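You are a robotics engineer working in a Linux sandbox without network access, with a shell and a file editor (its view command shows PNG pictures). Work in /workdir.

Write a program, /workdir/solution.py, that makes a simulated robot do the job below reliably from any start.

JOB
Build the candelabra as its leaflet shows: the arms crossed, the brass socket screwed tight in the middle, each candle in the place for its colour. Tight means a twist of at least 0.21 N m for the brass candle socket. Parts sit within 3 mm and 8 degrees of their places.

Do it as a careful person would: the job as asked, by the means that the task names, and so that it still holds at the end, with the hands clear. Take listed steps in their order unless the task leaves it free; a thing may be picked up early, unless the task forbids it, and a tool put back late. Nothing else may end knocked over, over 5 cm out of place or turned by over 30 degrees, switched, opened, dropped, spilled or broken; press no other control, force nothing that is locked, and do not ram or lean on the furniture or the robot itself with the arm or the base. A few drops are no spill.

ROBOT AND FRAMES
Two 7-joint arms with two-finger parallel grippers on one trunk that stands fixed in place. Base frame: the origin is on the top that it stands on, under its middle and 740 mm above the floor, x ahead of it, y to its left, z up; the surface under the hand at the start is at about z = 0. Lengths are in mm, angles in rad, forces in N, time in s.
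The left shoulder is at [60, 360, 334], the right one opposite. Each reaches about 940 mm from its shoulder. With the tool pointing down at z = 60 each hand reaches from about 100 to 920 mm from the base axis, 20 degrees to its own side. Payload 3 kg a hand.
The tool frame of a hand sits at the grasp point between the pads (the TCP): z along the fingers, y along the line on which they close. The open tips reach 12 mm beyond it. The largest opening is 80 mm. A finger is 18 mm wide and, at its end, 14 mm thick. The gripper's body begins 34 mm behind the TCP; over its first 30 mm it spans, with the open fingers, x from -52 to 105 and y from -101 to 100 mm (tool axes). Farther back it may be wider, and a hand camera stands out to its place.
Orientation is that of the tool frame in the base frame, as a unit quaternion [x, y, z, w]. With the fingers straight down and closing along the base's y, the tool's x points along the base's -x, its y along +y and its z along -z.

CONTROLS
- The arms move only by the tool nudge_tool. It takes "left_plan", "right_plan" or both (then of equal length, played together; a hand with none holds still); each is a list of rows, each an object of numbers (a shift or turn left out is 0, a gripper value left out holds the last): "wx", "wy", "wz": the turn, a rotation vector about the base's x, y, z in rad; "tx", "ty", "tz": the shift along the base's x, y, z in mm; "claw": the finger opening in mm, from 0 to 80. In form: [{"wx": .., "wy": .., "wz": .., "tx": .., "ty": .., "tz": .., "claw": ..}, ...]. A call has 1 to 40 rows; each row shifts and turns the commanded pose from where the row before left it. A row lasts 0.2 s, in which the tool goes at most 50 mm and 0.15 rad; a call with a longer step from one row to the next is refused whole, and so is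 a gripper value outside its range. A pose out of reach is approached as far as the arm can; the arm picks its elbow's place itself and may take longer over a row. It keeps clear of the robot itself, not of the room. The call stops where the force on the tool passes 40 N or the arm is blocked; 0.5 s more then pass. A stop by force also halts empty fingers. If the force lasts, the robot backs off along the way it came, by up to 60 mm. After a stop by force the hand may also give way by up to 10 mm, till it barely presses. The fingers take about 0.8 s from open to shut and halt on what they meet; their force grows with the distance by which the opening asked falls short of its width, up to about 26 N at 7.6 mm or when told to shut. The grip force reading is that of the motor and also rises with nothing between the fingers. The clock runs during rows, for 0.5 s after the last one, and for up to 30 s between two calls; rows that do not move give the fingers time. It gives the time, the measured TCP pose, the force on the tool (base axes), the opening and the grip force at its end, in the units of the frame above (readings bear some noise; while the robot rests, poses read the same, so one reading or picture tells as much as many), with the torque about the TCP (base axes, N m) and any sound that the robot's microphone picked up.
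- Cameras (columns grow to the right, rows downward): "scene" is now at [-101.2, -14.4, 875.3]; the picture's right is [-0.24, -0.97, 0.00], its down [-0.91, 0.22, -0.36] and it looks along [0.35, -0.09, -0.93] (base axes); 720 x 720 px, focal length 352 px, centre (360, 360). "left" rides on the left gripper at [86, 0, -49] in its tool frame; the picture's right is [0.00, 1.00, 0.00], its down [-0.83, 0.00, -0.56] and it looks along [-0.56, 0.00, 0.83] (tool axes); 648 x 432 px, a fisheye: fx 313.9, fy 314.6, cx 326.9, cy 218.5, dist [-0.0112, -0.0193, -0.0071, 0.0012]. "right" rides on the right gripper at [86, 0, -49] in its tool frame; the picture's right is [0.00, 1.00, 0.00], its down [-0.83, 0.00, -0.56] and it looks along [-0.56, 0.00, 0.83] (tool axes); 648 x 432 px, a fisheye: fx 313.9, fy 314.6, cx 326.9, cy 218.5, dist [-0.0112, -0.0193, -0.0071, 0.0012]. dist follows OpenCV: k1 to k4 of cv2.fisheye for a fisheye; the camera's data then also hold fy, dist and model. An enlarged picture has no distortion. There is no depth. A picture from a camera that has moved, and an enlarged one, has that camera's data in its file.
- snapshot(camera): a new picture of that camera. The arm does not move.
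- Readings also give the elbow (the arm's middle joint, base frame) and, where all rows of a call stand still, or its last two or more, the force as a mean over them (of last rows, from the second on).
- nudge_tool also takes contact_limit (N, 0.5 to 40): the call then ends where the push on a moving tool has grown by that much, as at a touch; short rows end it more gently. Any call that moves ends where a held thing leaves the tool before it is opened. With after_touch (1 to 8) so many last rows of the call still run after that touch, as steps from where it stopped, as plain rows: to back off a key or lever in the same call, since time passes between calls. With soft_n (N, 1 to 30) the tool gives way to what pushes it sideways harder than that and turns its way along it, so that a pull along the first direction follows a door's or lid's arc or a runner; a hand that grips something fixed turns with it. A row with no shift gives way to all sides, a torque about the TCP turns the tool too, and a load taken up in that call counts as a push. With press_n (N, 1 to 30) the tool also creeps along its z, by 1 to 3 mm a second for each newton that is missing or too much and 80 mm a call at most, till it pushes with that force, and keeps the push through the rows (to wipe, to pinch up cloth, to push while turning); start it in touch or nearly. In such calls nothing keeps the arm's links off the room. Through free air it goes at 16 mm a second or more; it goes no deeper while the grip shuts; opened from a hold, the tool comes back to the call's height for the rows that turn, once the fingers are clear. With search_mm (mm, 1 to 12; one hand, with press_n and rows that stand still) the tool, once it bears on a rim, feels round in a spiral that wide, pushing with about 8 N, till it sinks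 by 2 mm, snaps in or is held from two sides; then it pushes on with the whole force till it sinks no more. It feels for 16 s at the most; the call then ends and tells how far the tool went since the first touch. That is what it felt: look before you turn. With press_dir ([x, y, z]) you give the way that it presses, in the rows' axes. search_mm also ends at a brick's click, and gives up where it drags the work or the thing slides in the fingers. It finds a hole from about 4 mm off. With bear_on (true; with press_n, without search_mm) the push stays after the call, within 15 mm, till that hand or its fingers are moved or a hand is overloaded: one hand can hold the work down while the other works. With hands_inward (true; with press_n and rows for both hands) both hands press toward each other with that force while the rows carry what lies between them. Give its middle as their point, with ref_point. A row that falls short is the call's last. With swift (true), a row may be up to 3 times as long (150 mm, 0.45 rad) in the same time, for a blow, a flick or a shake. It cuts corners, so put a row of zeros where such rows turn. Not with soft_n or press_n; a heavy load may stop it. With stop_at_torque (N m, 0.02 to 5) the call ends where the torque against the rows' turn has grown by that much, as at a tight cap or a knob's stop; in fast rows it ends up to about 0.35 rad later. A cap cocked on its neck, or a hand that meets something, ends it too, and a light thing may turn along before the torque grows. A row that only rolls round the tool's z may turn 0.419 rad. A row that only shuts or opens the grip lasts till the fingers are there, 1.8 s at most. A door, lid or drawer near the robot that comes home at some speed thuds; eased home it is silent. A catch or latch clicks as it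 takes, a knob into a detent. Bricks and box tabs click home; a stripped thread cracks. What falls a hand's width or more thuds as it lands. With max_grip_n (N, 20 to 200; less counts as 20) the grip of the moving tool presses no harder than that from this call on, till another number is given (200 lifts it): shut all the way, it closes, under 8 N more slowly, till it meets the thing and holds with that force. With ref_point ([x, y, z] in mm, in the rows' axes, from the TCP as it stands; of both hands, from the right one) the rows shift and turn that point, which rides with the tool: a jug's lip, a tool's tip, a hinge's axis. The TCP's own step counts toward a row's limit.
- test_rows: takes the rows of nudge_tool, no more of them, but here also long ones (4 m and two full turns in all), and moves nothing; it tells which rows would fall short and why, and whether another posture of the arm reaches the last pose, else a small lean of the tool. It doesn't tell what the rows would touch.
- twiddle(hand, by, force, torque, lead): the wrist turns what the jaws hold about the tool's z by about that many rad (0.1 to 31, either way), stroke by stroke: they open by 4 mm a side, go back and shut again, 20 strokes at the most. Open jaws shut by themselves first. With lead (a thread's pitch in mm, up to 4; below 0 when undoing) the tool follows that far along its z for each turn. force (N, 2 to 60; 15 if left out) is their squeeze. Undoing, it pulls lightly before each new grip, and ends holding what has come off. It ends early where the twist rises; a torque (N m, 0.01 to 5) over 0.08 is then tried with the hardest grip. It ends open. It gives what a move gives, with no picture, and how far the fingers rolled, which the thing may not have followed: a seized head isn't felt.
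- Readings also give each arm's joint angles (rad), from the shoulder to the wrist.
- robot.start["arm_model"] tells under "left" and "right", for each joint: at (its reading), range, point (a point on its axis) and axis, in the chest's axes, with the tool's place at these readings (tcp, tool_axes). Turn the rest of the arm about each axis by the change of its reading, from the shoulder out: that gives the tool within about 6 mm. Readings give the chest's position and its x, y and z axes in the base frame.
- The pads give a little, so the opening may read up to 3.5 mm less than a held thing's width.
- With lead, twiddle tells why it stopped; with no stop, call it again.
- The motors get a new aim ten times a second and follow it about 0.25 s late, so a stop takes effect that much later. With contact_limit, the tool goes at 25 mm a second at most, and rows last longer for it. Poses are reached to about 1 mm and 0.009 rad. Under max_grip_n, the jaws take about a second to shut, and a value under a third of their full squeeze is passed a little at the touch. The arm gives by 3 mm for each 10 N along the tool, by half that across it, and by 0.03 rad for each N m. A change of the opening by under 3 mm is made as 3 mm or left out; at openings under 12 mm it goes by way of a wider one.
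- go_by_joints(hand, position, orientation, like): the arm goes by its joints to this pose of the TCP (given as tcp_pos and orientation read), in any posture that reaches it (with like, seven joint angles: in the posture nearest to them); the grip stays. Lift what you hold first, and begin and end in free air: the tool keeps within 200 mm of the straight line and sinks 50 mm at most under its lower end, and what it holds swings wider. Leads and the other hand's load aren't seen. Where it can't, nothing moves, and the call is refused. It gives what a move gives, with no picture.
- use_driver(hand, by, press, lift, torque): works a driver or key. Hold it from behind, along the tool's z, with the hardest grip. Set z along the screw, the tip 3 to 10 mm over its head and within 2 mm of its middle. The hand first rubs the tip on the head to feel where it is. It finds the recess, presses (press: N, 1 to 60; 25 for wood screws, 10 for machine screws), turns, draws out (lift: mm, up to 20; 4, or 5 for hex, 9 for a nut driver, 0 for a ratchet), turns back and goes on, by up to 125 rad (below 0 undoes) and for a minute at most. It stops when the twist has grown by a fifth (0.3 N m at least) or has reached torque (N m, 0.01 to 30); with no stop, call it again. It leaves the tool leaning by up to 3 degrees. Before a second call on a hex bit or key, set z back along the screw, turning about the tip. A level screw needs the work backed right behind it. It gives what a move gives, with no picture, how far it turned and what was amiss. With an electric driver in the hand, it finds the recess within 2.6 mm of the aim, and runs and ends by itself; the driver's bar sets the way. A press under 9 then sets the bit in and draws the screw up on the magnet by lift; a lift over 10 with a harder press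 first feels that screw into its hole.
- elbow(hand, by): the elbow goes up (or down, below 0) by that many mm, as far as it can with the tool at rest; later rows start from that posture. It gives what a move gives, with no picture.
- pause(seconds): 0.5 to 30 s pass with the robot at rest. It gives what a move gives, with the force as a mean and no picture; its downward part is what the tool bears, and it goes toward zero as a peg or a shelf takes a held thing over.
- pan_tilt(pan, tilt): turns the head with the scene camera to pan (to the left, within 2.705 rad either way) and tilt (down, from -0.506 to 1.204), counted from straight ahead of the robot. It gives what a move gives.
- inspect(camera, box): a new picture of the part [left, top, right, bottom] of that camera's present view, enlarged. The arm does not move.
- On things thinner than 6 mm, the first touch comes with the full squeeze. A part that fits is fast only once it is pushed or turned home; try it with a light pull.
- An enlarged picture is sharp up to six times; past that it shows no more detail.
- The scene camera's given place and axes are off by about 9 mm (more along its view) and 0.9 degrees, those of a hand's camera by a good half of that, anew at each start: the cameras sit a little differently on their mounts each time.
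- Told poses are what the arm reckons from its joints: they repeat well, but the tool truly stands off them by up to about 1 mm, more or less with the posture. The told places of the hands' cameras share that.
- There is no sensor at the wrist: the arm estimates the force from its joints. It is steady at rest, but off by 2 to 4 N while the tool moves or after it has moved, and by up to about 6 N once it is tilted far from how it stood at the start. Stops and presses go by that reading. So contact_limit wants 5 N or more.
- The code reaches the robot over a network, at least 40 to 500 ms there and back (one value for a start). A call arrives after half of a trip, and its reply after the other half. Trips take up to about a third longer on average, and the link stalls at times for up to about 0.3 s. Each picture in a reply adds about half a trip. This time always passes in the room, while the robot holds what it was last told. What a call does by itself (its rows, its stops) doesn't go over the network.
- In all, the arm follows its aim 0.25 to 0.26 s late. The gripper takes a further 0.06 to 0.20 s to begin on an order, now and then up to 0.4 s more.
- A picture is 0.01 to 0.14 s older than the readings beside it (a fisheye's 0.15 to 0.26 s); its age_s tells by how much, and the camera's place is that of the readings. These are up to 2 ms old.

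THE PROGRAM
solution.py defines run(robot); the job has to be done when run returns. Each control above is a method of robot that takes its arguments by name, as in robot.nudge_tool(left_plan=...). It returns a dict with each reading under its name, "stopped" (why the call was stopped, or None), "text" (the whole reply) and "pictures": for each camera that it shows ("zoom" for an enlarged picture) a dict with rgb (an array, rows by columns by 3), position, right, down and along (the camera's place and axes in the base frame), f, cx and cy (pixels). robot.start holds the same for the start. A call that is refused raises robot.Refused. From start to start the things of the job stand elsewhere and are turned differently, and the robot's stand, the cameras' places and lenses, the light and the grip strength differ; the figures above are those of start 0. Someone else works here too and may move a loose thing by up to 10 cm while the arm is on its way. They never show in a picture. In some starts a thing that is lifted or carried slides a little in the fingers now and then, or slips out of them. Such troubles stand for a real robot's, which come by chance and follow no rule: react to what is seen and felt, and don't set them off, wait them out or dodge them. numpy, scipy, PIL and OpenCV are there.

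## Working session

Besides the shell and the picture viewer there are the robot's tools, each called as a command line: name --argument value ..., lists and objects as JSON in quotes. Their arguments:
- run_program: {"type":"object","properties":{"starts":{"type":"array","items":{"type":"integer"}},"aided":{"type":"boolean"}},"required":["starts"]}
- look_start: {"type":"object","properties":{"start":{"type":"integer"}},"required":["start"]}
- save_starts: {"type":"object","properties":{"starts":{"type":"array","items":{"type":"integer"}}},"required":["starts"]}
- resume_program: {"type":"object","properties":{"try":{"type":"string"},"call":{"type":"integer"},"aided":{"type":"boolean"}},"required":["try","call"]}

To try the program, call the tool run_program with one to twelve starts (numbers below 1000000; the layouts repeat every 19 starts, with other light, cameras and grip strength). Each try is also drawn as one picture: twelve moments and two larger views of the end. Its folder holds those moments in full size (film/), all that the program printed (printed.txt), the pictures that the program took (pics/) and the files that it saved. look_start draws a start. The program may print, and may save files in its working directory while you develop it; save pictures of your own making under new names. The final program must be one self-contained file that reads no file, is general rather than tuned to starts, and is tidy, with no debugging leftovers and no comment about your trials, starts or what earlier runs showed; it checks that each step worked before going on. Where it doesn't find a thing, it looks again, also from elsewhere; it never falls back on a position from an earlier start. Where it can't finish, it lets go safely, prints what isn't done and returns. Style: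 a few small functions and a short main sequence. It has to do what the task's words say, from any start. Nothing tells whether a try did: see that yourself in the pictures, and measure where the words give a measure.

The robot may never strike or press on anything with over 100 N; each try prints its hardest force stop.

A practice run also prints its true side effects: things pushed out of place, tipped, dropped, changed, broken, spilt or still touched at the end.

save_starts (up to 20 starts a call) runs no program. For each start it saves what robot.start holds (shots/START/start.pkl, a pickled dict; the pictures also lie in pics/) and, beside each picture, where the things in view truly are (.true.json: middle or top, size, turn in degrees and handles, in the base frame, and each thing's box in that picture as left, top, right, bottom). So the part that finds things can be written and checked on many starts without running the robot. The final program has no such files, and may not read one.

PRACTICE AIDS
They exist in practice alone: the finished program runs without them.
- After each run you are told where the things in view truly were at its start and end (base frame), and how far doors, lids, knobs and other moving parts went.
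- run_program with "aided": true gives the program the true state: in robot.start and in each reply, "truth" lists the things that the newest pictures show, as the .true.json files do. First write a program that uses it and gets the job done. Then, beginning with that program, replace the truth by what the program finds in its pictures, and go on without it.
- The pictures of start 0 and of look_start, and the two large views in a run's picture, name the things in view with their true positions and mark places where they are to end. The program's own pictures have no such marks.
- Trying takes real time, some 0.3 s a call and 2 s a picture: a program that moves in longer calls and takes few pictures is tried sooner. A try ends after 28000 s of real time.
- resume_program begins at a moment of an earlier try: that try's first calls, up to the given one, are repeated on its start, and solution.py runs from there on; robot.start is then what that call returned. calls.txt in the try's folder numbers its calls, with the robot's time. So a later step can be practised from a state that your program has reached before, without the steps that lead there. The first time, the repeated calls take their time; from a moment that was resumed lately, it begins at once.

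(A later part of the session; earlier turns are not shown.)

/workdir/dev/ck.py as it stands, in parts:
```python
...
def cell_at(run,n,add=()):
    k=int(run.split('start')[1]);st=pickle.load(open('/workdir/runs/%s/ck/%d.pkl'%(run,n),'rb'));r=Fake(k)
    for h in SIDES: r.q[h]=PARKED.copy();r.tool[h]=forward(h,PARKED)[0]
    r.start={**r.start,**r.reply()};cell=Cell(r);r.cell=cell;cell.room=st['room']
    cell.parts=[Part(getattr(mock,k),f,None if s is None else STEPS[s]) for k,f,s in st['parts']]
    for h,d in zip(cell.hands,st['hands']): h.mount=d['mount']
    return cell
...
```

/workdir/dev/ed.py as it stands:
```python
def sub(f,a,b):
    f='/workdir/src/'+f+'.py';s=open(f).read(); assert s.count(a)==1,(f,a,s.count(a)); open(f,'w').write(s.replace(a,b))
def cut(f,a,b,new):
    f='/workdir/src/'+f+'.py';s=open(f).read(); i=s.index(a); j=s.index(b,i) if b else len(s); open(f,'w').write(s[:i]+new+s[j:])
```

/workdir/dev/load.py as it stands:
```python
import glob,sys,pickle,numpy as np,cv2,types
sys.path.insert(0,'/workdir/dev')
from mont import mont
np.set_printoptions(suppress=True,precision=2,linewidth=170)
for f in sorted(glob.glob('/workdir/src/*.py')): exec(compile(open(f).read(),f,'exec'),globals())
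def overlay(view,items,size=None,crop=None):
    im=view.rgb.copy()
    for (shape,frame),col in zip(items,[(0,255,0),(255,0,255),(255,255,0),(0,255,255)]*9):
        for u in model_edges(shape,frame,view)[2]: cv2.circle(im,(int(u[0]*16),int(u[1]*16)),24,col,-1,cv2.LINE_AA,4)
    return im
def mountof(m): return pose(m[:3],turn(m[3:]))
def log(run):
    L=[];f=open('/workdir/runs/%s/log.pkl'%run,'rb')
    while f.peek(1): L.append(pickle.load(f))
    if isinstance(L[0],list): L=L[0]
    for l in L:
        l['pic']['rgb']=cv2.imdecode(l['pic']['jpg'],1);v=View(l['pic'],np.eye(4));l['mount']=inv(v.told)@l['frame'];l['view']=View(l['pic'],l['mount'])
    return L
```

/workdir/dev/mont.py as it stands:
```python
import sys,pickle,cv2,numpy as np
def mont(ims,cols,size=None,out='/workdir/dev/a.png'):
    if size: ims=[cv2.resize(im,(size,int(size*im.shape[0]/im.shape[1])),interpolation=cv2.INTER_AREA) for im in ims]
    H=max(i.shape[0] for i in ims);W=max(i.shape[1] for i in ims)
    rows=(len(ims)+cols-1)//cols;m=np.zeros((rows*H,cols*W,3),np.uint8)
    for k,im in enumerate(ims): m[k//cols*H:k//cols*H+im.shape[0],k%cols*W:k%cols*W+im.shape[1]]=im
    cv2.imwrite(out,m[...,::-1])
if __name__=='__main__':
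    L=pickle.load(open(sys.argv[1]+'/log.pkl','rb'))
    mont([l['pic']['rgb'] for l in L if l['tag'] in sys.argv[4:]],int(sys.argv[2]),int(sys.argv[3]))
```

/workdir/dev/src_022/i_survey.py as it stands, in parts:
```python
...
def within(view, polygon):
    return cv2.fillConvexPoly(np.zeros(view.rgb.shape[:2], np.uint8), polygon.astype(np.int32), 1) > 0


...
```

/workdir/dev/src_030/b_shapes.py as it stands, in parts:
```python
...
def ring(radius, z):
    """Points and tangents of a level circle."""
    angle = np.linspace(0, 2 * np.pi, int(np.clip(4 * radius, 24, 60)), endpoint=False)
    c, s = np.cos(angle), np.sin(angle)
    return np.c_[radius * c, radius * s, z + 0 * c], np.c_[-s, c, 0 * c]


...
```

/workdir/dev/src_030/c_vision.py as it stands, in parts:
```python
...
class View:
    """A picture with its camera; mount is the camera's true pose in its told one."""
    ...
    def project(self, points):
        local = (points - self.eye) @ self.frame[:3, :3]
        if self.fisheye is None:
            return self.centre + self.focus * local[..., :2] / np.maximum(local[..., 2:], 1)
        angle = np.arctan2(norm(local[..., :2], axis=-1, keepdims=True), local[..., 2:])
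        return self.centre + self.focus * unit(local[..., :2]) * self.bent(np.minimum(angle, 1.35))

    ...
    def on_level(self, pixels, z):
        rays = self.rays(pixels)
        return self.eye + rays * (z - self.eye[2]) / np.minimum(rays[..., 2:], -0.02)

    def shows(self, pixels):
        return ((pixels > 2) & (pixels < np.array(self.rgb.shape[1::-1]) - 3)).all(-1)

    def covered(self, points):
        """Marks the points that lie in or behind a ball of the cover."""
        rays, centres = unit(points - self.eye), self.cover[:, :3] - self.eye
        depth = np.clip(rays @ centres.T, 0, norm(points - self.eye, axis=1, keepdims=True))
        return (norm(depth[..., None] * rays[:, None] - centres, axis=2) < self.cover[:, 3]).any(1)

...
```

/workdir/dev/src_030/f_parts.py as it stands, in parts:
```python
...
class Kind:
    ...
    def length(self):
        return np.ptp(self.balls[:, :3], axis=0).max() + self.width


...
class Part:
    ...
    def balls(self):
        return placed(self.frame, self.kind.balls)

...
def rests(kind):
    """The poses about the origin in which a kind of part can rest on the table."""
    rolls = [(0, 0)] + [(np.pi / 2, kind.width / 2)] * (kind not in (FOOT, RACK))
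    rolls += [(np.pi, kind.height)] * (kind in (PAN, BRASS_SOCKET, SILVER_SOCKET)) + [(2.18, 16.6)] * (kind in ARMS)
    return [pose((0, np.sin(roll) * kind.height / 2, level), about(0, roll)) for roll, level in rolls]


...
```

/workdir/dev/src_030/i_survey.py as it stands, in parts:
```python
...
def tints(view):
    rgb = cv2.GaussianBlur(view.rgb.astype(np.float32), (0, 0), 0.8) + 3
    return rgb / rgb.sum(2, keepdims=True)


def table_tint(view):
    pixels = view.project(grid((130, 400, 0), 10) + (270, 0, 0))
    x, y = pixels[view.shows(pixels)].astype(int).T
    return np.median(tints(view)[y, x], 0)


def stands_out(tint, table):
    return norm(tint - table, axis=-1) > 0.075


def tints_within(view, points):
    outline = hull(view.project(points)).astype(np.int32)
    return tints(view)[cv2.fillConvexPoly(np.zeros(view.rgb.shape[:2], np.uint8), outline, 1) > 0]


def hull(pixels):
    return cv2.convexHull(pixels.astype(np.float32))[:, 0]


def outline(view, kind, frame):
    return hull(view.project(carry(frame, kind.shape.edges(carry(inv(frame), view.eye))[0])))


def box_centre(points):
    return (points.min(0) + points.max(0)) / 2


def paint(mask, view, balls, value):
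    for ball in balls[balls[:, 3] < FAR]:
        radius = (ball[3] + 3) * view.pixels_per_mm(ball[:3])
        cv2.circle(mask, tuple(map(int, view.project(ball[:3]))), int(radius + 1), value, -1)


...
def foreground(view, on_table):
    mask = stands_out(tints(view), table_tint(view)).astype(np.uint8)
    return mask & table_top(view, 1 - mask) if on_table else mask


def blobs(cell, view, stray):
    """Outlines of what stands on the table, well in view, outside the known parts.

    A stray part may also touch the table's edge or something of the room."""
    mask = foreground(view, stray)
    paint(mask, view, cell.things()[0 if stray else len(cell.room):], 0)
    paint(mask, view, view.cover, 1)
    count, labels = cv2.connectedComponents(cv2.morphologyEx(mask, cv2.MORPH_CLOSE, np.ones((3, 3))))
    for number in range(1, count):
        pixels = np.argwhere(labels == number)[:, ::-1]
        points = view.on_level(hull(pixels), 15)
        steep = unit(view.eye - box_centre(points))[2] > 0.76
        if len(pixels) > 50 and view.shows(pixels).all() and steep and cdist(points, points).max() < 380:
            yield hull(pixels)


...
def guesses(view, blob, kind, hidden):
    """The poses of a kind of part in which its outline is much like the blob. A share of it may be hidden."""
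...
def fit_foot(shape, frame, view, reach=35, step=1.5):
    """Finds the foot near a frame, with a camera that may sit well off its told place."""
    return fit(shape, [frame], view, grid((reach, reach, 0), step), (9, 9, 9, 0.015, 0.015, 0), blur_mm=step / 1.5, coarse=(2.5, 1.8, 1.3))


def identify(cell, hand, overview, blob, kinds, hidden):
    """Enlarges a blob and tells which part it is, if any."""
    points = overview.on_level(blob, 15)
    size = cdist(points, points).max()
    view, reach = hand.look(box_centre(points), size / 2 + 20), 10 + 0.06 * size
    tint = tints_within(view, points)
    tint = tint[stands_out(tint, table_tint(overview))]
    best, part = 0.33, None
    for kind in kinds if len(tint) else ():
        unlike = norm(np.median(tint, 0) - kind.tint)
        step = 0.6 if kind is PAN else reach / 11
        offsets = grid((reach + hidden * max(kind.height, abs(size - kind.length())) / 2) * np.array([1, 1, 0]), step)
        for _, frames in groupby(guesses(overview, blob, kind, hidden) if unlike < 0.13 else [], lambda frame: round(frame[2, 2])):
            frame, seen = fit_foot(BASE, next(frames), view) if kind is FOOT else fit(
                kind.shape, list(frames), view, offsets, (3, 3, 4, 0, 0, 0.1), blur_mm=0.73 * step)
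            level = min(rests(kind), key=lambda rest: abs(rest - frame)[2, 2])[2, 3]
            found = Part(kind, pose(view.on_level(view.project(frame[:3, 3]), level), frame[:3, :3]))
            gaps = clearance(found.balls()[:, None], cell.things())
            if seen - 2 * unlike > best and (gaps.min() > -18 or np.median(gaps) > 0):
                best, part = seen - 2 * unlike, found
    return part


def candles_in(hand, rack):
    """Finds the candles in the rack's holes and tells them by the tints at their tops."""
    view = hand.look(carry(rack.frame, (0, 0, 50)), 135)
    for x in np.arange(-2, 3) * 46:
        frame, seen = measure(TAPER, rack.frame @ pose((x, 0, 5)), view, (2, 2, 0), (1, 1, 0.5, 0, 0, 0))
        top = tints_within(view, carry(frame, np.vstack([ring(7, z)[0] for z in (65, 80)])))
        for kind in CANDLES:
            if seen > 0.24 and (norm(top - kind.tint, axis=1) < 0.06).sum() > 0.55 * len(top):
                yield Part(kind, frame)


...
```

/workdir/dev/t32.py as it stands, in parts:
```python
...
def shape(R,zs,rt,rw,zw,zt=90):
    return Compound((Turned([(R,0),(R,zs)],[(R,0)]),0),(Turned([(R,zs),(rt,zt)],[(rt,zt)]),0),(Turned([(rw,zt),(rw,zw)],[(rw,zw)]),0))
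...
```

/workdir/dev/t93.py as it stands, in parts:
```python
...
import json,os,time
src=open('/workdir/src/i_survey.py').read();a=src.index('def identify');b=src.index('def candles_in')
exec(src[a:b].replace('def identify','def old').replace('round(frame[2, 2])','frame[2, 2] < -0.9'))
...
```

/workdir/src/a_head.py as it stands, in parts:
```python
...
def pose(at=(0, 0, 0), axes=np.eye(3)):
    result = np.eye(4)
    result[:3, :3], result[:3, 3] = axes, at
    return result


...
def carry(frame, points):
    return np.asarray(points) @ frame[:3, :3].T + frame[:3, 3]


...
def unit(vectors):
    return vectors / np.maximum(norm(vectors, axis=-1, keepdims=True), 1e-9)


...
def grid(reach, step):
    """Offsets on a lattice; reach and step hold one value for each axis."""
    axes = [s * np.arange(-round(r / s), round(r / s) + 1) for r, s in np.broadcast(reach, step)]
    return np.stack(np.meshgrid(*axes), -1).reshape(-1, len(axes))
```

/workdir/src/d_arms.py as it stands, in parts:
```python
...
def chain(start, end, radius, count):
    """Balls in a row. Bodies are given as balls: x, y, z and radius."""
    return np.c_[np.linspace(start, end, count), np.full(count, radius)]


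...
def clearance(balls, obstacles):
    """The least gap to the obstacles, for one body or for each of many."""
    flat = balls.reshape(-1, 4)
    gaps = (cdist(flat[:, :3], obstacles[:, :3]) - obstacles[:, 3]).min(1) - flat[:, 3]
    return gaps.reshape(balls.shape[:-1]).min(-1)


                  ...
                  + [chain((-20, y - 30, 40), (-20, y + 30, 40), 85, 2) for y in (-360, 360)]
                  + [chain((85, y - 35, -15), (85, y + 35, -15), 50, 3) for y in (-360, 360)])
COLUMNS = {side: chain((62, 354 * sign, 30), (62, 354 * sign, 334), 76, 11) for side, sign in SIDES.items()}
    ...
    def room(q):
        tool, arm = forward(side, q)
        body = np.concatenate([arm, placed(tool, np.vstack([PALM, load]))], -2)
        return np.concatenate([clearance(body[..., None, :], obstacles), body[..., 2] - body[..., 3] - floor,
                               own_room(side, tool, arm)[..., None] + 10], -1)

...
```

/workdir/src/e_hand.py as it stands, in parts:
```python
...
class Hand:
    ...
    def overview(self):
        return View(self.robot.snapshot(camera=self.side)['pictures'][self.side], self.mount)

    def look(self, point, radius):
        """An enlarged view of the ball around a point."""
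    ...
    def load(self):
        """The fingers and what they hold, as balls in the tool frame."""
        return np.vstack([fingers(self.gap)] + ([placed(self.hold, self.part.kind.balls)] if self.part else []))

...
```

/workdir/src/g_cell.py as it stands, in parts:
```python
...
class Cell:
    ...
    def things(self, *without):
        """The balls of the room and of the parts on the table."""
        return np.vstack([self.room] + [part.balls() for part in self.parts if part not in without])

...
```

View /workdir/dev/a.png

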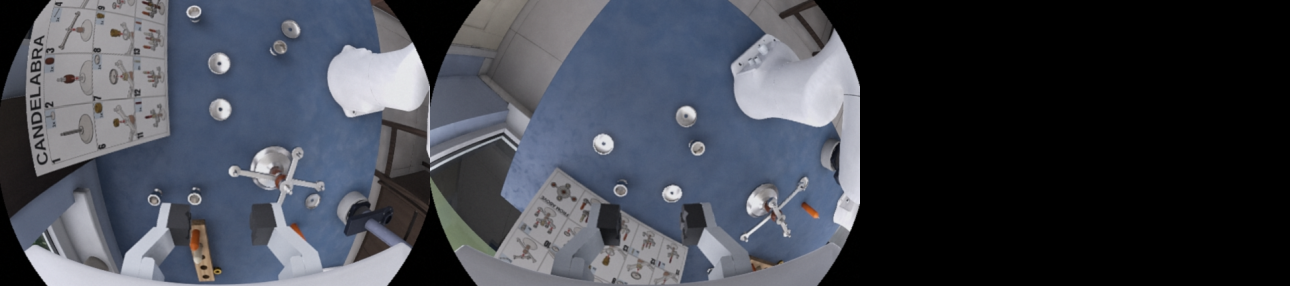

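```bash
cd /workdir/runs/030_start29; ls pics | grep png | sort -n | tr '\n' ' ' | cut -c1-1500; echo; grep -n " 89[0-9]\.\| 88[5-9]\." calls.txt | cut -c1-150 | head -20; tail -5 printed.txt | cut -c1-300; grep -E "^ *(66[0-9]|67[0-9]) " log.txt | cut -c1-140 | head -30
```

```text
000_left.png 000_right.png 000_scene.png 011_right.png 014_right.png 015_zoom.png 016_zoom.png 017_zoom.png 018_zoom.png 019_zoom.png 021_zoom.png 022_zoom.png 023_zoom.png 024_zoom.png 025_zoom.png 026_zoom.png 027_zoom.png 028_zoom.png 036_zoom.png 041_zoom.png 046_zoom.png 050_zoom.png 056_zoom.png 061_zoom.png 066_zoom.png 070_zoom.png 076_zoom.png 081_zoom.png 088_zoom.png 092_zoom.png 098_zoom.png 102_zoom.png 107_zoom.png 111_zoom.png 117_zoom.png 122_zoom.png 126_zoom.png 131_zoom.png 135_zoom.png 140_zoom.png 148_zoom.png 153_zoom.png 157_zoom.png 162_zoom.png 166_zoom.png 170_zoom.png 174_right.png 182_zoom.png 187_left.png 188_zoom.png 189_zoom.png 190_zoom.png 191_zoom.png 192_zoom.png 193_zoom.png 194_zoom.png 196_zoom.png 200_left.png 205_left.png 206_zoom.png 207_zoom.png 214_right.png 215_zoom.png 216_zoom.png 217_zoom.png 218_zoom.png 219_zoom.png 220_zoom.png 221_zoom.png 222_zoom.png 227_right.png 231_right.png 232_zoom.png 233_zoom.png 240_left.png 241_zoom.png 242_zoom.png 247_left.png 248_zoom.png 249_zoom.png 250_zoom.png 255_left.png 256_zoom.png 257_zoom.png 265_right.png 266_zoom.png 267_zoom.png 272_right.png 273_zoom.png 274_zoom.png 285_zoom.png 299_zoom.png 311_zoom.png 329_zoom.png 339_right.png 340_zoom.png 354_zoom.png 358_zoom.png 362_zoom.png 366_left.png 367_zoom.png 375_zoom.png 394_zoom.png 412_zoom.png 420_zoom.png 422_zoom.png 423_zoom.png 429_zoom.png 440_zoom.png 452_zoom.png 456_zoom.png 459_right.png 462_right.png 463_zoom.png 466_r

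662:662 886.5 s go_by_joints
663:663 887.5 s pause
664:664 887.5 s inspect
665:665 888.5 s inspect
666:666 891.3 s go_by_joints
667:667 892.4 s pause
668:668 892.4 s snapshot
669:669 892.6 s inspect
670:670 895.8 s inspect
671:671 896.8 s inspect
672:672 897.5 s inspect
Not done (gave up): brass collar, drip pan, brass socket, drip pan, drip pan, drip pan, drip pan, silver socke
sim 1460 setbacks 14
 661  884.1|    fit fit_foot peg pic 661 [ 269.13 -139.74    0.38] yaw -0.253 lean 0.010 moved [-0.54  1.23  0.38] seen 0.44
 663  886.5| go_by l position=[269.13, -139.74, 183.0] -> [269.4, -139.9, 182.9] F [0.3, 0.6, 0.2] T [-0.14, -0.1, 0.01] gap 32.7 0.0 q [ 0.
 665  887.5|    fit orient_arm LONG_ARM pic 665 [ 268.72 -140.73   63.68] yaw -0.225 lean 0.000 moved [-0.42 -0.99 -0.22] seen 0.51
 666  887.5|    fit orient_arm SHORT_ARM pic 666 [ 268.73 -141.12   98.81] yaw 1.325 lean 0.000 moved [-0.41 -1.39 -0.09] seen 0.50
 666  887.5| FILL 4 brass collar
 667  891.3| go_by l position=[356.51, 220.44, 369.57] -> [356.4, 220.1, 369.3] F [1.2, 1.9, -0.1] T [0.08, -0.13, 0.04] gap 32.7 0.0 q [ 0.
 670  892.4|    blob [173.14   3.11] 0.0 ('cream candle', '[191.18  38.21   0.  ] yaw -0.000 lean 0.000', '0.70')
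 671  892.4|    blob [459.55 410.41] 0.0 ('cream candle', '[447.76 400.16   0.  ] yaw 0.000 lean 0.000', '0.62')
 672  892.4|    blob [555.02 303.45] 0.0 ('brass socket', '[548.29 301.65   0.  ] yaw -0.000 lean 0.000', '0.62')
 673  892.4|    blob [590.07  45.59] 0.0 ('red candle', '[570.91  60.49   0.  ] yaw -0.000 lean 0.000', '0.67')
 674  900.1| go_by l position=[287.35, 477.86, 369.57] -> [287.5, 477.9, 370.0] F [1.2, -0.4, 0.1] T [-0.16, 0.05, -0.2] gap 32.7 0.1 q [-0.
 677  904.5| go_by l position=[157.75, 172.59, 369.57] -> [157.9, 172.9, 369.5] F [0.6, 1.8, -0.2] T [-0.12, 0.07, 0.09] gap 32.7 0.0 q [ 1.
```

```bash
cd /workdir/dev; cat > findpic.py <<'E'
import json,glob,sys,numpy as np,cv2
def pics(run):
    F=sorted(glob.glob('/workdir/runs/%s/pics/*.png'%run),key=lambda f:int(f.split('/')[-1].split('_')[0]))
    return [(f,json.load(open(f[:-4]+'.json'))) for f in F]
def pic(f):
    p=json.load(open(f[:-4]+'.json'));p['rgb']=cv2.imread(f)[...,::-1].copy();return p
E
python -c "
from findpic import *
from mont import mont
P=pics('030_start29');print(P[-1][1].keys(),len(P))
L=[]
for f,j in P:
    e,a=np.array(j['position']),np.array(j['along']);x=e+a*(15-e[2])/a[2]
    if 'zoom' in f and np.linalg.norm(x[:2]-(175,10))<45 and int(f.split('/')[-1].split('_')[0])>600: print(f[-14:],x.round(),e);L.append(cv2.imread(f)[...,::-1])
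mont(L[:6],6,240)
"
```

```text
dict_keys(['position', 'right', 'down', 'along', 'f', 'cx', 'cy', 'age_s']) 379Traceback (most recent call last):
  File "<string>", line 9, in <module>
    mont(L[:6],6,240)
    ~~~~^^^^^^^^^^^^^
  File "/workdir/dev/mont.py", line 4, in mont
    H=max(i.shape[0] for i in ims);W=max(i.shape[1] for i in ims)
ValueError: max() iterable argument is empty
```

View /workdir/dev/a.png

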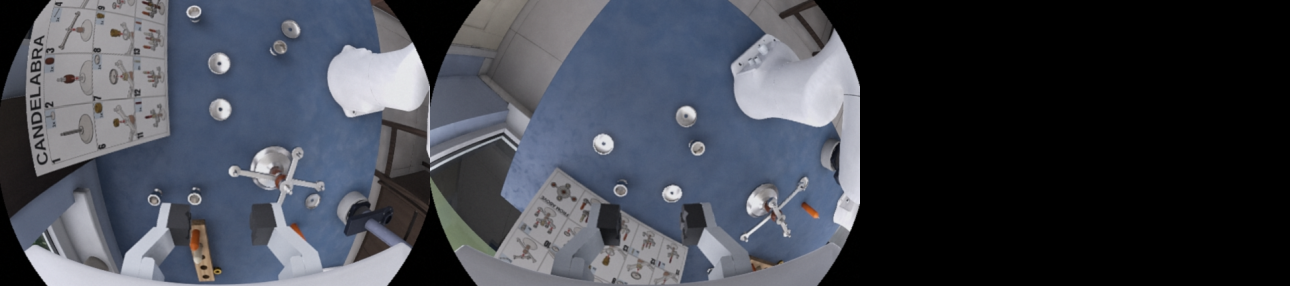

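```bash
cd /workdir/dev; python -c "
from load import *
from findpic import *
P=pics('030_start29');L=[]
for f,j in P:
    n=int(f.split('/')[-1].split('_')[0])
    if 'zoom' in f and n>600:
        v=View(pic(f),np.eye(4));x=v.on_level(np.array(v.rgb.shape[1::-1])/2,15)
        if norm(x[:2]-(180,25))<70: print(f[-14:],x.round(),v.eye);L.append(v.rgb)
mont(L[:6],6,240)
"
```

```text
s/724_zoom.png [132. -21.  15.] [298.3 246.9 446.1]
```

View /workdir/dev/a.png

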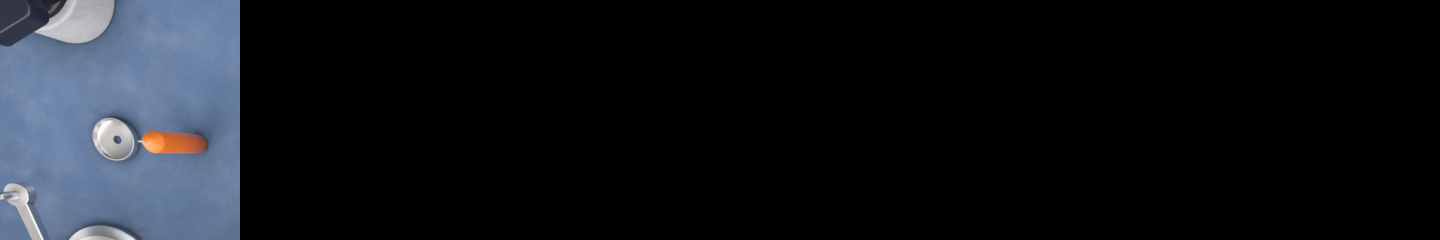

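```bash
cd /workdir/dev; python - <<'E'
from ed import *
cut('i_survey','def tints_within(','def hull(','''def within(view, pixels):
    return cv2.fillConvexPoly(np.zeros(view.rgb.shape[:2], np.uint8), hull(pixels).astype(np.int32), 1) > 0


''')
cut('i_survey','def identify(','def candles_in(','''def identify(cell, hand, overview, blob, kinds, hidden):
    """Enlarges a blob and tells which part it is, if any."""
    def unlike(kind, mask):
        return norm(np.median(tint[mask], 0) - kind.tint) if mask.any() else 1

    points = overview.on_level(blob, 15)
    size = cdist(points, points).max()
    view, reach = hand.look(box_centre(points), size / 2 + 20), 10 + 0.06 * size
    tint, best, part = tints(view), 0.33, None
    shown = within(view, view.project(points)) & stands_out(tint, table_tint(overview))
    for kind in (kind for kind in kinds if unlike(kind, shown) < 0.13):
        step = 0.6 if kind is PAN else reach / 11
        offsets = grid((reach + hidden * max(kind.height, abs(size - kind.length())) / 2) * np.array([1, 1, 0]), step)
        for _, frames in groupby(guesses(overview, blob, kind, hidden), lambda frame: round(frame[2, 2])):
            frame, seen = fit_foot(BASE, next(frames), view) if kind is FOOT else fit(
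                kind.shape, list(frames), view, offsets, (3, 3, 4, 0, 0, 0.1), blur_mm=0.73 * step)
            merit = seen - 2 * unlike(kind, shown & within(view, outline(view, kind, frame)))
            level = min(rests(kind), key=lambda rest: abs(rest - frame)[2, 2])[2, 3]
            found = Part(kind, pose(view.on_level(view.project(frame[:3, 3]), level), frame[:3, :3]))
            gaps = clearance(found.balls()[:, None], cell.things())
            if merit > best and (gaps.min() > -18 or np.median(gaps) > 0):
                best, part = merit, found
    return part


''')
sub('i_survey','top = tints_within(view, carry(frame, np.vstack([ring(7, z)[0] for z in (65, 80)])))','top = tints(view)[within(view, view.project(carry(frame, np.vstack([ring(7, z)[0] for z in (65, 80)]))))]')
E
cat > t102.py <<'E'
from load import *
def views(run,n):
    V=[]
    for d in pickle.load(open('/workdir/runs/%s/ck/views%d.pk'%(run,n),'rb')):
        p=d['pic'];p['rgb']=cv2.imdecode(p['jpg'],1);v=View(p,np.eye(4));v=View(p,inv(v.told)@d['frame']);v.cover=d['cover'];V.append(v)
    return V
if __name__=='__main__':
  V=views('030_start29',772);ims=[]
  for v in V:
    for y in (360,-360):
        c=np.array([40,y,0])
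        if unit(v.eye-c)[2]>.72 and v.shows(v.project(c)) and len(ims)<8:
            P=np.stack(np.mgrid[-140:180:.8,-160:160:.8,10:11],-1)[:,:,0][::-1,::-1]+(40,y,0);uv=v.project(P).astype(np.float32)
            m=np.zeros(v.rgb.shape[:2],np.uint8);paint(m,v,TRUNK,1);m=cv2.remap(m,uv,None,cv2.INTER_NEAREST)
            im=cv2.remap(v.rgb,uv,None,cv2.INTER_LINEAR);cv2.drawContours(im,cv2.findContours(m,cv2.RETR_LIST,cv2.CHAIN_APPROX_NONE)[0],-1,(255,0,0),1);ims.append(im)
  mont(ims,4)
E
python t102.py
```

```text
(no output)
```

View /workdir/dev/a.png

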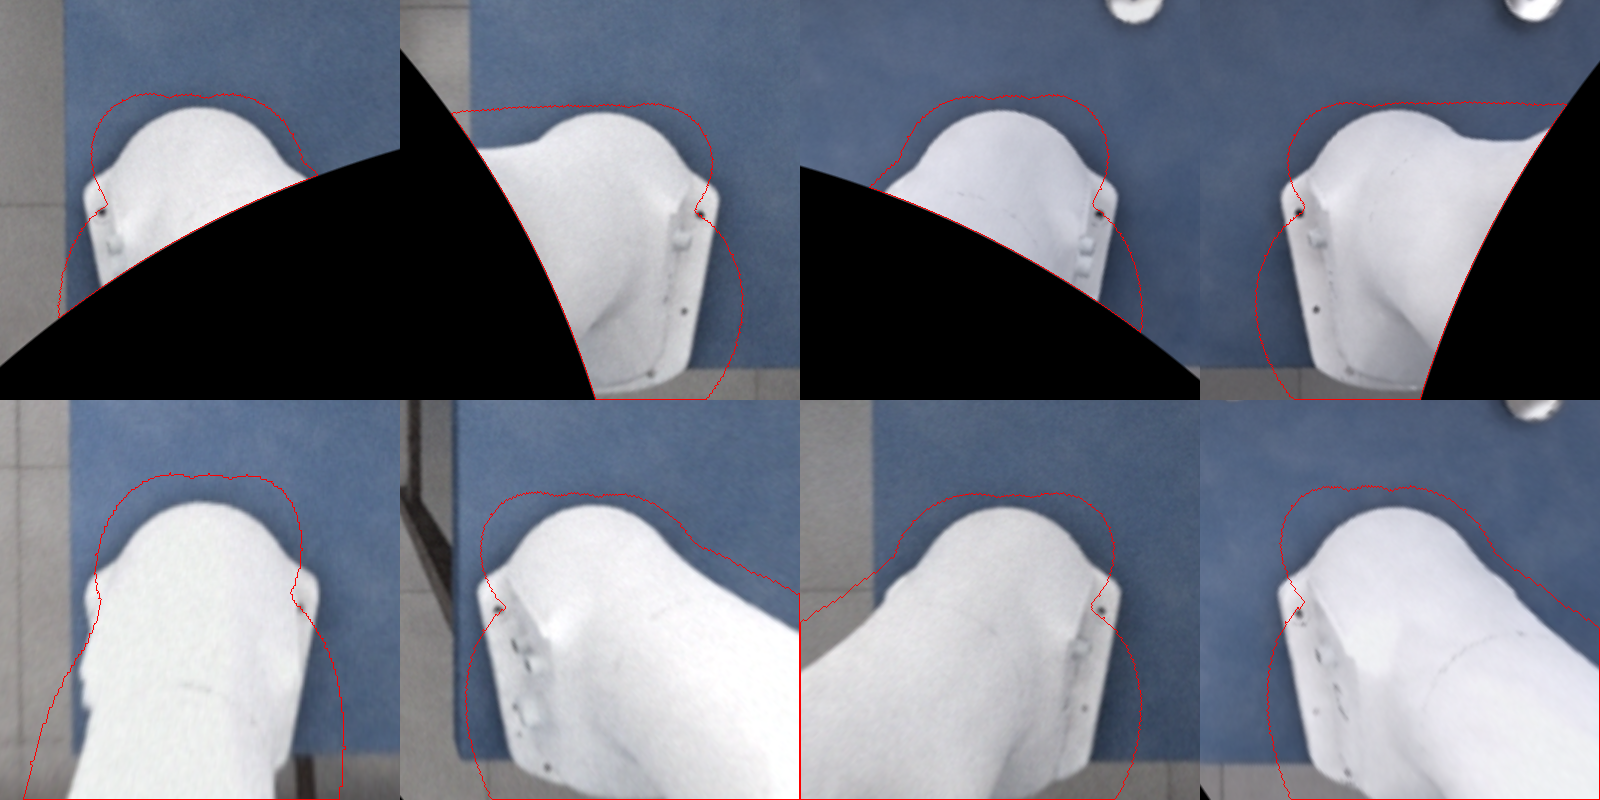

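```bash
cd /workdir/dev; python - <<'E'
from ed import *
sub('d_arms','''                  + [chain((85, y - 35, -15)''','''                  + [chain((58, y - 72, 5), (58, y + 72, 5), 26, 2) for y in (-360, 360)]
                  + [chain((85, y - 35, -15)''')
E
./w 030_start23 630 900 150 | grep -v "go_by" | awk '$1<660 || $1>755' | head -70; cat > t103.py <<'E'
from t102 import *
V=views('030_start23',760);ims=[]
c=np.array([470,336,70])
for v in sorted(V,key=lambda v:norm(v.eye-c))[:8]:
    u=v.project(c)
    if v.shows(u): ims.append(cv2.resize(cv2.getRectSubPix(v.rgb,(130,130),tuple(map(float,u))),(390,390),interpolation=cv2.INTER_CUBIC))
mont(ims[:4],4)
E
python t103.py
```

```text
630 l claw=62.0 -> [369.5 -238.3 66.5] F [-1.7 0.4 3.3] gap 61.7 0.1 
633 fit locate PAN [370.05 -239.68 0.33] yaw 0.262 moved [0.05 0.32 0.33] seen 0.81
634 l by=[0.05 0.32 -27.67] -> [370.2 -239.9 36.6] F [-1.1 1.6 0.5] gap 61.7 0.1 
635 l cl=10 by=[0. 0. -22.] -> [369.8 -240.0 14.8] F [-2.8 0.8 2.2] gap 61.7 0.0 
636 l claw=0.0 -> [369.8 -240.1 15.0] F [-2.7 1.1 2.4] gap 44.1 26.2 
637 l by=[0. 0. 45.] -> [370.1 -239.4 58.9] F [-1.6 0.5 1.8] gap 44.1 26.1 
639 l by=[-26.62 42.29 1.56 -0. 0. -0.02] claw=62.0 -> [445.6 359.5 218.6] F [-1.0 -1.0 1.6] gap 61.9 0.0 
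639 INJECT way drip pan [445.6 359.5 218.6]
639 PRINT Setback: injected
639 RECOVER 
639 CHECKPOINT 639 recover
643 fit fit_foot peg [469.25 400.04 0.8] yaw 1.525 lean 0.018 moved [0.25 0.36 0.8] seen 0.39
647 fit orient_arm LONG_ARM [469.51 399.87 63.73] yaw 1.533 moved [0.26 -0.18 -0.17] seen 0.32
648 fit orient_arm SHORT_ARM [469.84 399.72 98.94] yaw 3.125 moved [0.59 -0.32 0.04] seen 0.40
648 FILL 9 drip pan
756 fit sighted PAN [403.57 404. 113.64] yaw 3.125 lean 0.002 moved [2.31 2.83 5.74] seen 0.07
760 fit sighted PAN [404.56 398.82 113.16] yaw 3.125 lean 0.008 moved [3.31 -2.35 5.26] seen 0.10
760 LUMP [(192 470 336 72)]
760 CHECKPOINT 760 lump
760 SET_ASIDE stray part [470.62 336.04 13.] yaw -3.062
760 PRINT Setback: could not find: drip pan
760 RECOVER 
760 CHECKPOINT 760 recover
764 fit fit_foot peg [469.52 399.92 0.91] yaw 1.519 lean 0.011 moved [0.27 -0.13 0.91] seen 0.34
768 fit orient_arm LONG_ARM [472.1 401.85 63.27] yaw 1.475 moved [2.59 1.93 -0.63] seen 0.24
772 fit orient_arm LONG_ARM [469.17 400.37 64.39] yaw 1.531 moved [-0.34 0.45 0.49] seen 0.42
773 fit orient_arm SHORT_ARM [469.71 400.38 99.24] yaw 3.122 moved [0.19 0.46 0.34] seen 0.42
773 FILL 9 drip pan
866 fit sighted PAN [405.81 396.45 112.64] yaw 3.122 lean 0.006 moved [4.28 -4.77 4.74] seen 0.07
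870 fit sighted PAN [405.2 398.51 112.06] yaw 3.122 lean 0.003 moved [3.68 -2.71 4.16] seen 0.10
870 LUMP [(139 480 337 70) (53 447 335 77)]
870 CHECKPOINT 870 lump
870 SET_ASIDE stray part [480.09 337.42 18.] yaw -3.073
874 TAKE left stray part cost 4.5 at [480.09 337.42] -> [570. 120. 0.]
875 l claw=58.7 -> [401.7 400.8 206.8] F [-2.0 -0.7 0.1] gap 59.0 0.1 
879 l by=[0. 0. -28.] -> [480.0 336.8 95.1] F [-0.6 0.3 1.2] gap 59.0 0.1 
880 l cl=10 by=[0. 0. -22.] -> [479.9 336.6 73.9] F [-2.3 -0.4 0.3] gap 59.0 0.1 
881 l claw=0.0 -> [477.5 337.6 73.0] F [-7.5 0.9 0.0] gap 18.9 26.6 
882 l by=[0. 0. 45.] -> [478.6 337.3 119.5] F [-2.4 3.1 -11.6] gap 11.8 25.9 
885 l claw=54.7 -> [625.7 219.5 205.0] F [-2.2 -0.4 1.9] gap 55.0 0.0 
885 PRINT Setback: the stray part slipped out of the fingers
885 RECOVER 
885 CHECKPOINT 885 recover
889 fit fit_foot peg [469.8 314.61 -7.9] yaw 1.520 lean 0.005 moved [0.28 -85.3 -7.9] seen 0.04
893 fit fit_foot peg [460.2 506.99 0.45] yaw 1.517 lean 0.007 moved [-9.32 107.07 0.45] seen 0.08
897 fit fit_foot peg [398.58 511.38 -5.54] yaw 1.516 lean 0.010 moved [-70.94 111.46 -5.54] seen 0.09
897 PRINT Setback: could not find the foot
897 RECOVER 
897 CHECKPOINT 897 recover
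900 fit fit_foot peg [398.27 511.78 -6.87] yaw 1.517 lean 0.004 moved [-71.25 111.86 -6.87] seen 0.08
```

View /workdir/dev/a.png

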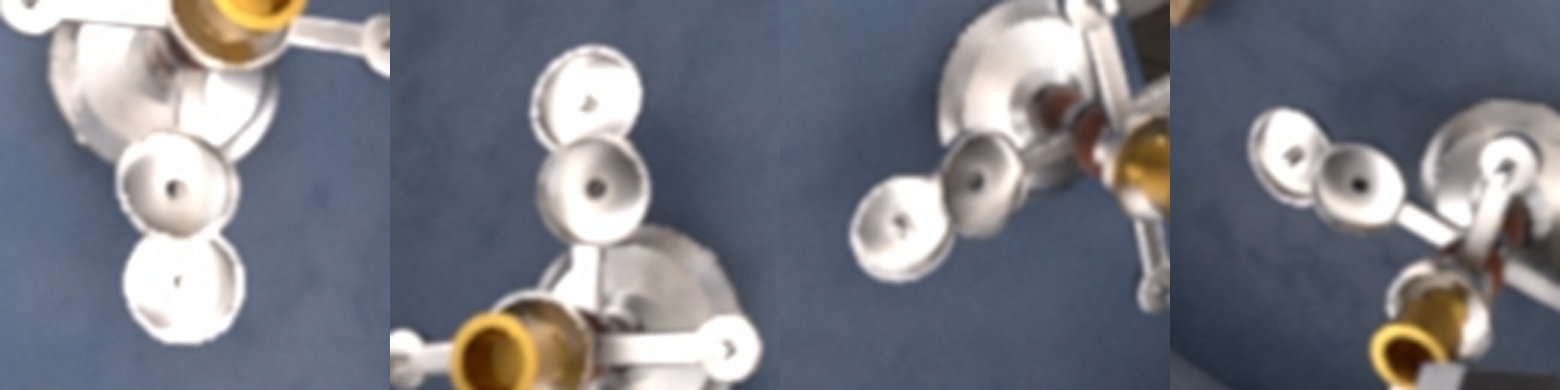

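```bash
cd /workdir/dev; ./w 030_start31 536 550 170 | head -30; awk '$1+0>=428 && $1+0<=537' /workdir/runs/030_start31/log.txt | grep "blob" | grep -v "\[ *-\?[0-9]\{1,2\}\." | sed 's/  */ /g' | cut -c1-110 | head -20; cat > t103.py <<'E'
from t102 import *
ims=[]
for run,n,c in(('030_start31',537,(673,-10,13)),('030_start31',648,(732,0,5)),('030_start21',514,(732,-80,5))):
  V=views(run,n);c=np.array(c);k=0
  st=pickle.load(open('/workdir/runs/%s/ck/%d.pkl'%(run,n),'rb'));print(st['room'][len(TRUNK)-4,0]-FAR)
  for v in sorted(V,key=lambda v:-unit(v.eye-c)[2]):
    u=v.project(c)
    if v.shows(u) and k<4 and not v.covered(c[None])[0]:
        k+=1;m=foreground(v,True);paint(m,v,st['room'],0);im=cv2.resize(cv2.getRectSubPix(v.rgb,(130,110),tuple(map(float,u))),(390,330),interpolation=cv2.INTER_CUBIC)
        m=cv2.resize(cv2.getRectSubPix(m*255,(130,110),tuple(map(float,u))),(390,330));cv2.drawContours(im,cv2.findContours((m>128).astype(np.uint8),cv2.RETR_LIST,cv2.CHAIN_APPROX_NONE)[0],-1,(255,0,0),1)
        cv2.putText(im,'%.2f'%unit(v.eye-c)[2],(5,25),0,.8,(255,255,0),2);ims.append(im)
mont(ims,4)
E
python t103.py
```

```text
537 fit sighted ROUND_BEAD [228.15 -45.66 74.72] yaw 0.940 lean 0.004 moved [-1.35 -2.73 1.82] seen 0.07
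537 LUMP [(33 673 -10 10)]
537 CHECKPOINT 537 lump
537 SET_ASIDE stray part [673.7 -10.97 -2.] yaw 0.876
541 SLIDE right stray part cost 3.6 at [673.7 -10.97] -> [603.7 -10.97 -2.]
542 r claw=50.0 -> [230.0 -42.7 182.8] F [-2.7 -1.6 -0.8] gap 49.7 0.0 
543 go_by r [664.75 -13.37 66.65] -> [665.3 -13.1 66.9] F [-1.0 -1.7 -1.0] gap 49.7 0.1 q [0.78 0.76 -0.25 1.92 0.04 0.01 0.33] 
545 r by=[0. 0. -28.] -> [665.6 -13.4 39.2] F [-2.7 -0.3 1.6] gap 49.7 0.0 
546 r cl=10 by=[0. 0. -22.] -> [664.8 -12.8 16.6] F [-2.8 -0.6 -1.0] gap 49.7 0.0 
547 r claw=0.0 -> [664.6 -13.1 16.5] F [-2.1 -1.2 -1.7] gap 0.0 16.3 
548 r claw=50.0 -> [664.6 -13.1 16.4] F [-2.2 -1.3 -1.8] gap 50.4 0.1 
548 PRINT Setback: the fingers missed the stray part
548 RECOVER 
548 CHECKPOINT 548 recover
549 r by=[0. 0. 50.] -> [664.8 -13.5 66.5] F [-2.5 -1.9 0.5] gap 50.4 0.0 
 477 608.1| blob [229.26 487.89] 0.7 None
 478 608.1| blob [454.08 487.45] 0.7 None
697.9009264465421
697.9009264465421
702.0190669167787
```

View /workdir/dev/a.png

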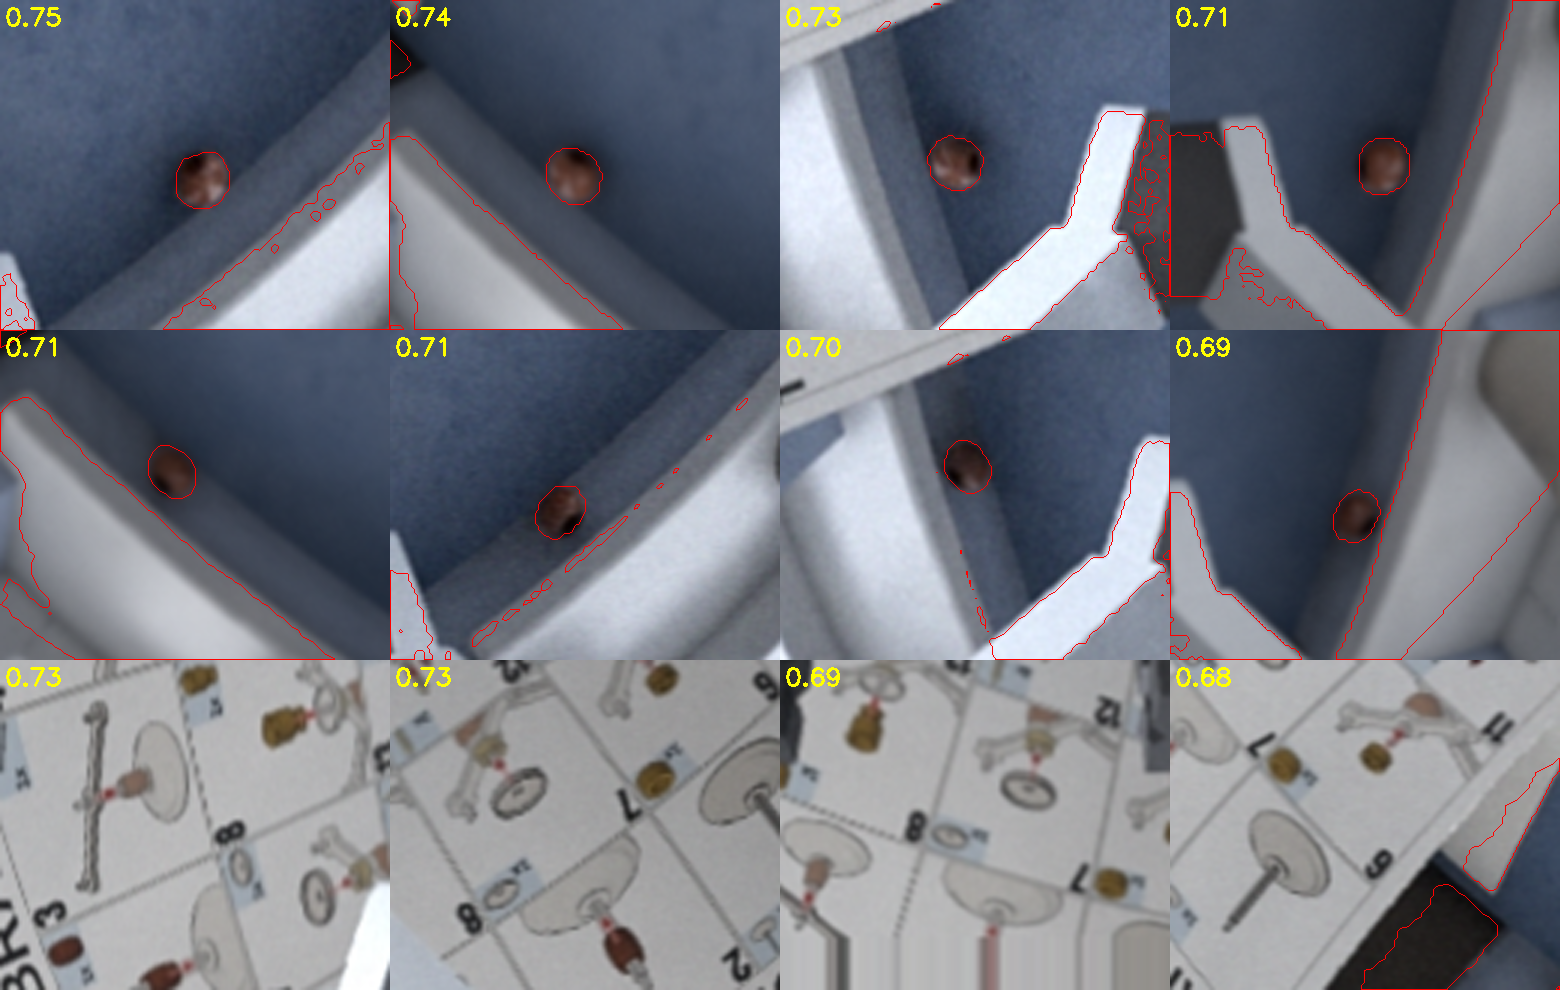

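```bash
cd /workdir/dev; python - <<'E'
from ed import *
sub('i_survey',"steep = unit(view.eye - box_centre(points))[2] > 0.76","steep = unit(view.eye - box_centre(points))[2] > (0.66 if stray else 0.76)")
sub('i_survey',"A stray part may also touch the table's edge or something of the room.","A stray part may also lie farther off, or touch the table's edge or something of the room.")
E
./w 030_start29 20 125 150 | grep "fit\|PRINT"; grep -l "foot is not where" ../runs/02[6-9]*/log.txt ../runs/030*/log.txt | xargs grep -c "foot is not where"
```

```text
32 fit fit_foot peg [193.27 -199.42 0.34] lean 0.003 moved [-6.91 -8.46 0.34] seen 0.61
36 fit fit_foot peg [193.2 -198.8 0.21] lean 0.009 moved [-0.76 0.44 0.21] seen 0.58
40 fit fit_foot peg [199.37 -194.12 -0.63] lean 0.005 moved [6.94 -2.31 -0.63] seen 0.45
40 PRINT Setback: the foot is not where it was
44 fit fit_foot peg [196.32 -189.35 0.25] lean 0.008 moved [3.88 2.46 0.25] seen 0.62
49 fit fit_foot peg [192.59 -191.7 -0.15] lean 0.004 moved [-3.73 -2.35 -0.15] seen 0.59
53 fit fit_foot peg [192.8 -198.94 -0.51] lean 0.001 moved [-0.92 -0.01 -0.51] seen 0.63
57 fit fit_foot peg [199.06 -196.25 -0.64] lean 0.007 moved [5.17 -5.93 -0.64] seen 0.50
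57 PRINT Setback: the foot is not where it was
61 fit fit_foot peg [199.02 -190.24 0.41] lean 0.004 moved [5.13 0.08 0.41] seen 0.60
66 fit fit_foot peg [193.97 -190.3 -0.17] lean 0.001 moved [-5.05 -0.05 -0.17] seen 0.59
70 fit fit_foot peg [193.1 -199.19 -0.05] lean 0.009 moved [-0.94 -0.25 -0.05] seen 0.57
76 fit fit_foot peg [201.81 -193.34 -0.74] lean 0.005 moved [11.54 -2.93 -0.74] seen 0.47
76 PRINT Setback: the foot is not where it was
80 fit fit_foot peg [201.71 -192.09 0.17] yaw -0.001 lean 0.009 moved [11.44 -1.68 0.17] seen 0.62
85 fit fit_foot peg [190.25 -190.87 -0.45] yaw -0.001 lean 0.003 moved [-11.46 1.22 -0.45] seen 0.62
89 fit fit_foot peg [193.5 -199.19 -0.09] yaw -0.001 lean 0.006 moved [-0.59 0.28 -0.09] seen 0.55
93 fit fit_foot peg [194.86 -190.37 0.22] yaw -0.001 lean 0.008 moved [1.16 7.08 0.22] seen 0.47
93 PRINT Setback: the foot is not where it was
97 fit fit_foot peg [191.88 -193.18 0.64] yaw -0.001 lean 0.010 moved [-1.82 4.28 0.64] seen 0.62
102 fit fit_foot peg [193.3 -197.28 0.05] yaw -0.001 lean 0.010 moved [1.41 -4.1 0.05] seen 0.50
106 fit fit_foot peg [193.95 -190.75 0.69] yaw -0.001 lean 0.014 moved [-0.37 6.81 0.69] seen 0.46
110 fit fit_foot peg [195.97 -193.73 0.02] yaw -0.001 lean 0.005 moved [0.47 -0.07 0.02] seen 0.53
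114 fit fit_foot peg [195.67 -194.22 -0.14] yaw -0.001 lean 0.004 moved [-0.07 -0.42 -0.14] seen 0.53
118 fit fit_foot peg [195.76 -193.81 0.01] yaw -0.001 lean 0.003 moved [0.02 0.01 0.01] seen 0.55
122 fit fit_foot peg [194.86 -193.91 0.2] yaw -0.001 lean 0.003 moved [-0.83 -0.18 0.2] seen 0.66
../runs/026_start7/log.txt:1
../runs/027_start154/log.txt:1
../runs/027_start159/log.txt:1
../runs/028_start162/log.txt:2
../runs/028_start164/log.txt:1
../runs/029_start204/log.txt:1
../runs/029_start210/log.txt:1
../runs/030_start29/log.txt:4
```

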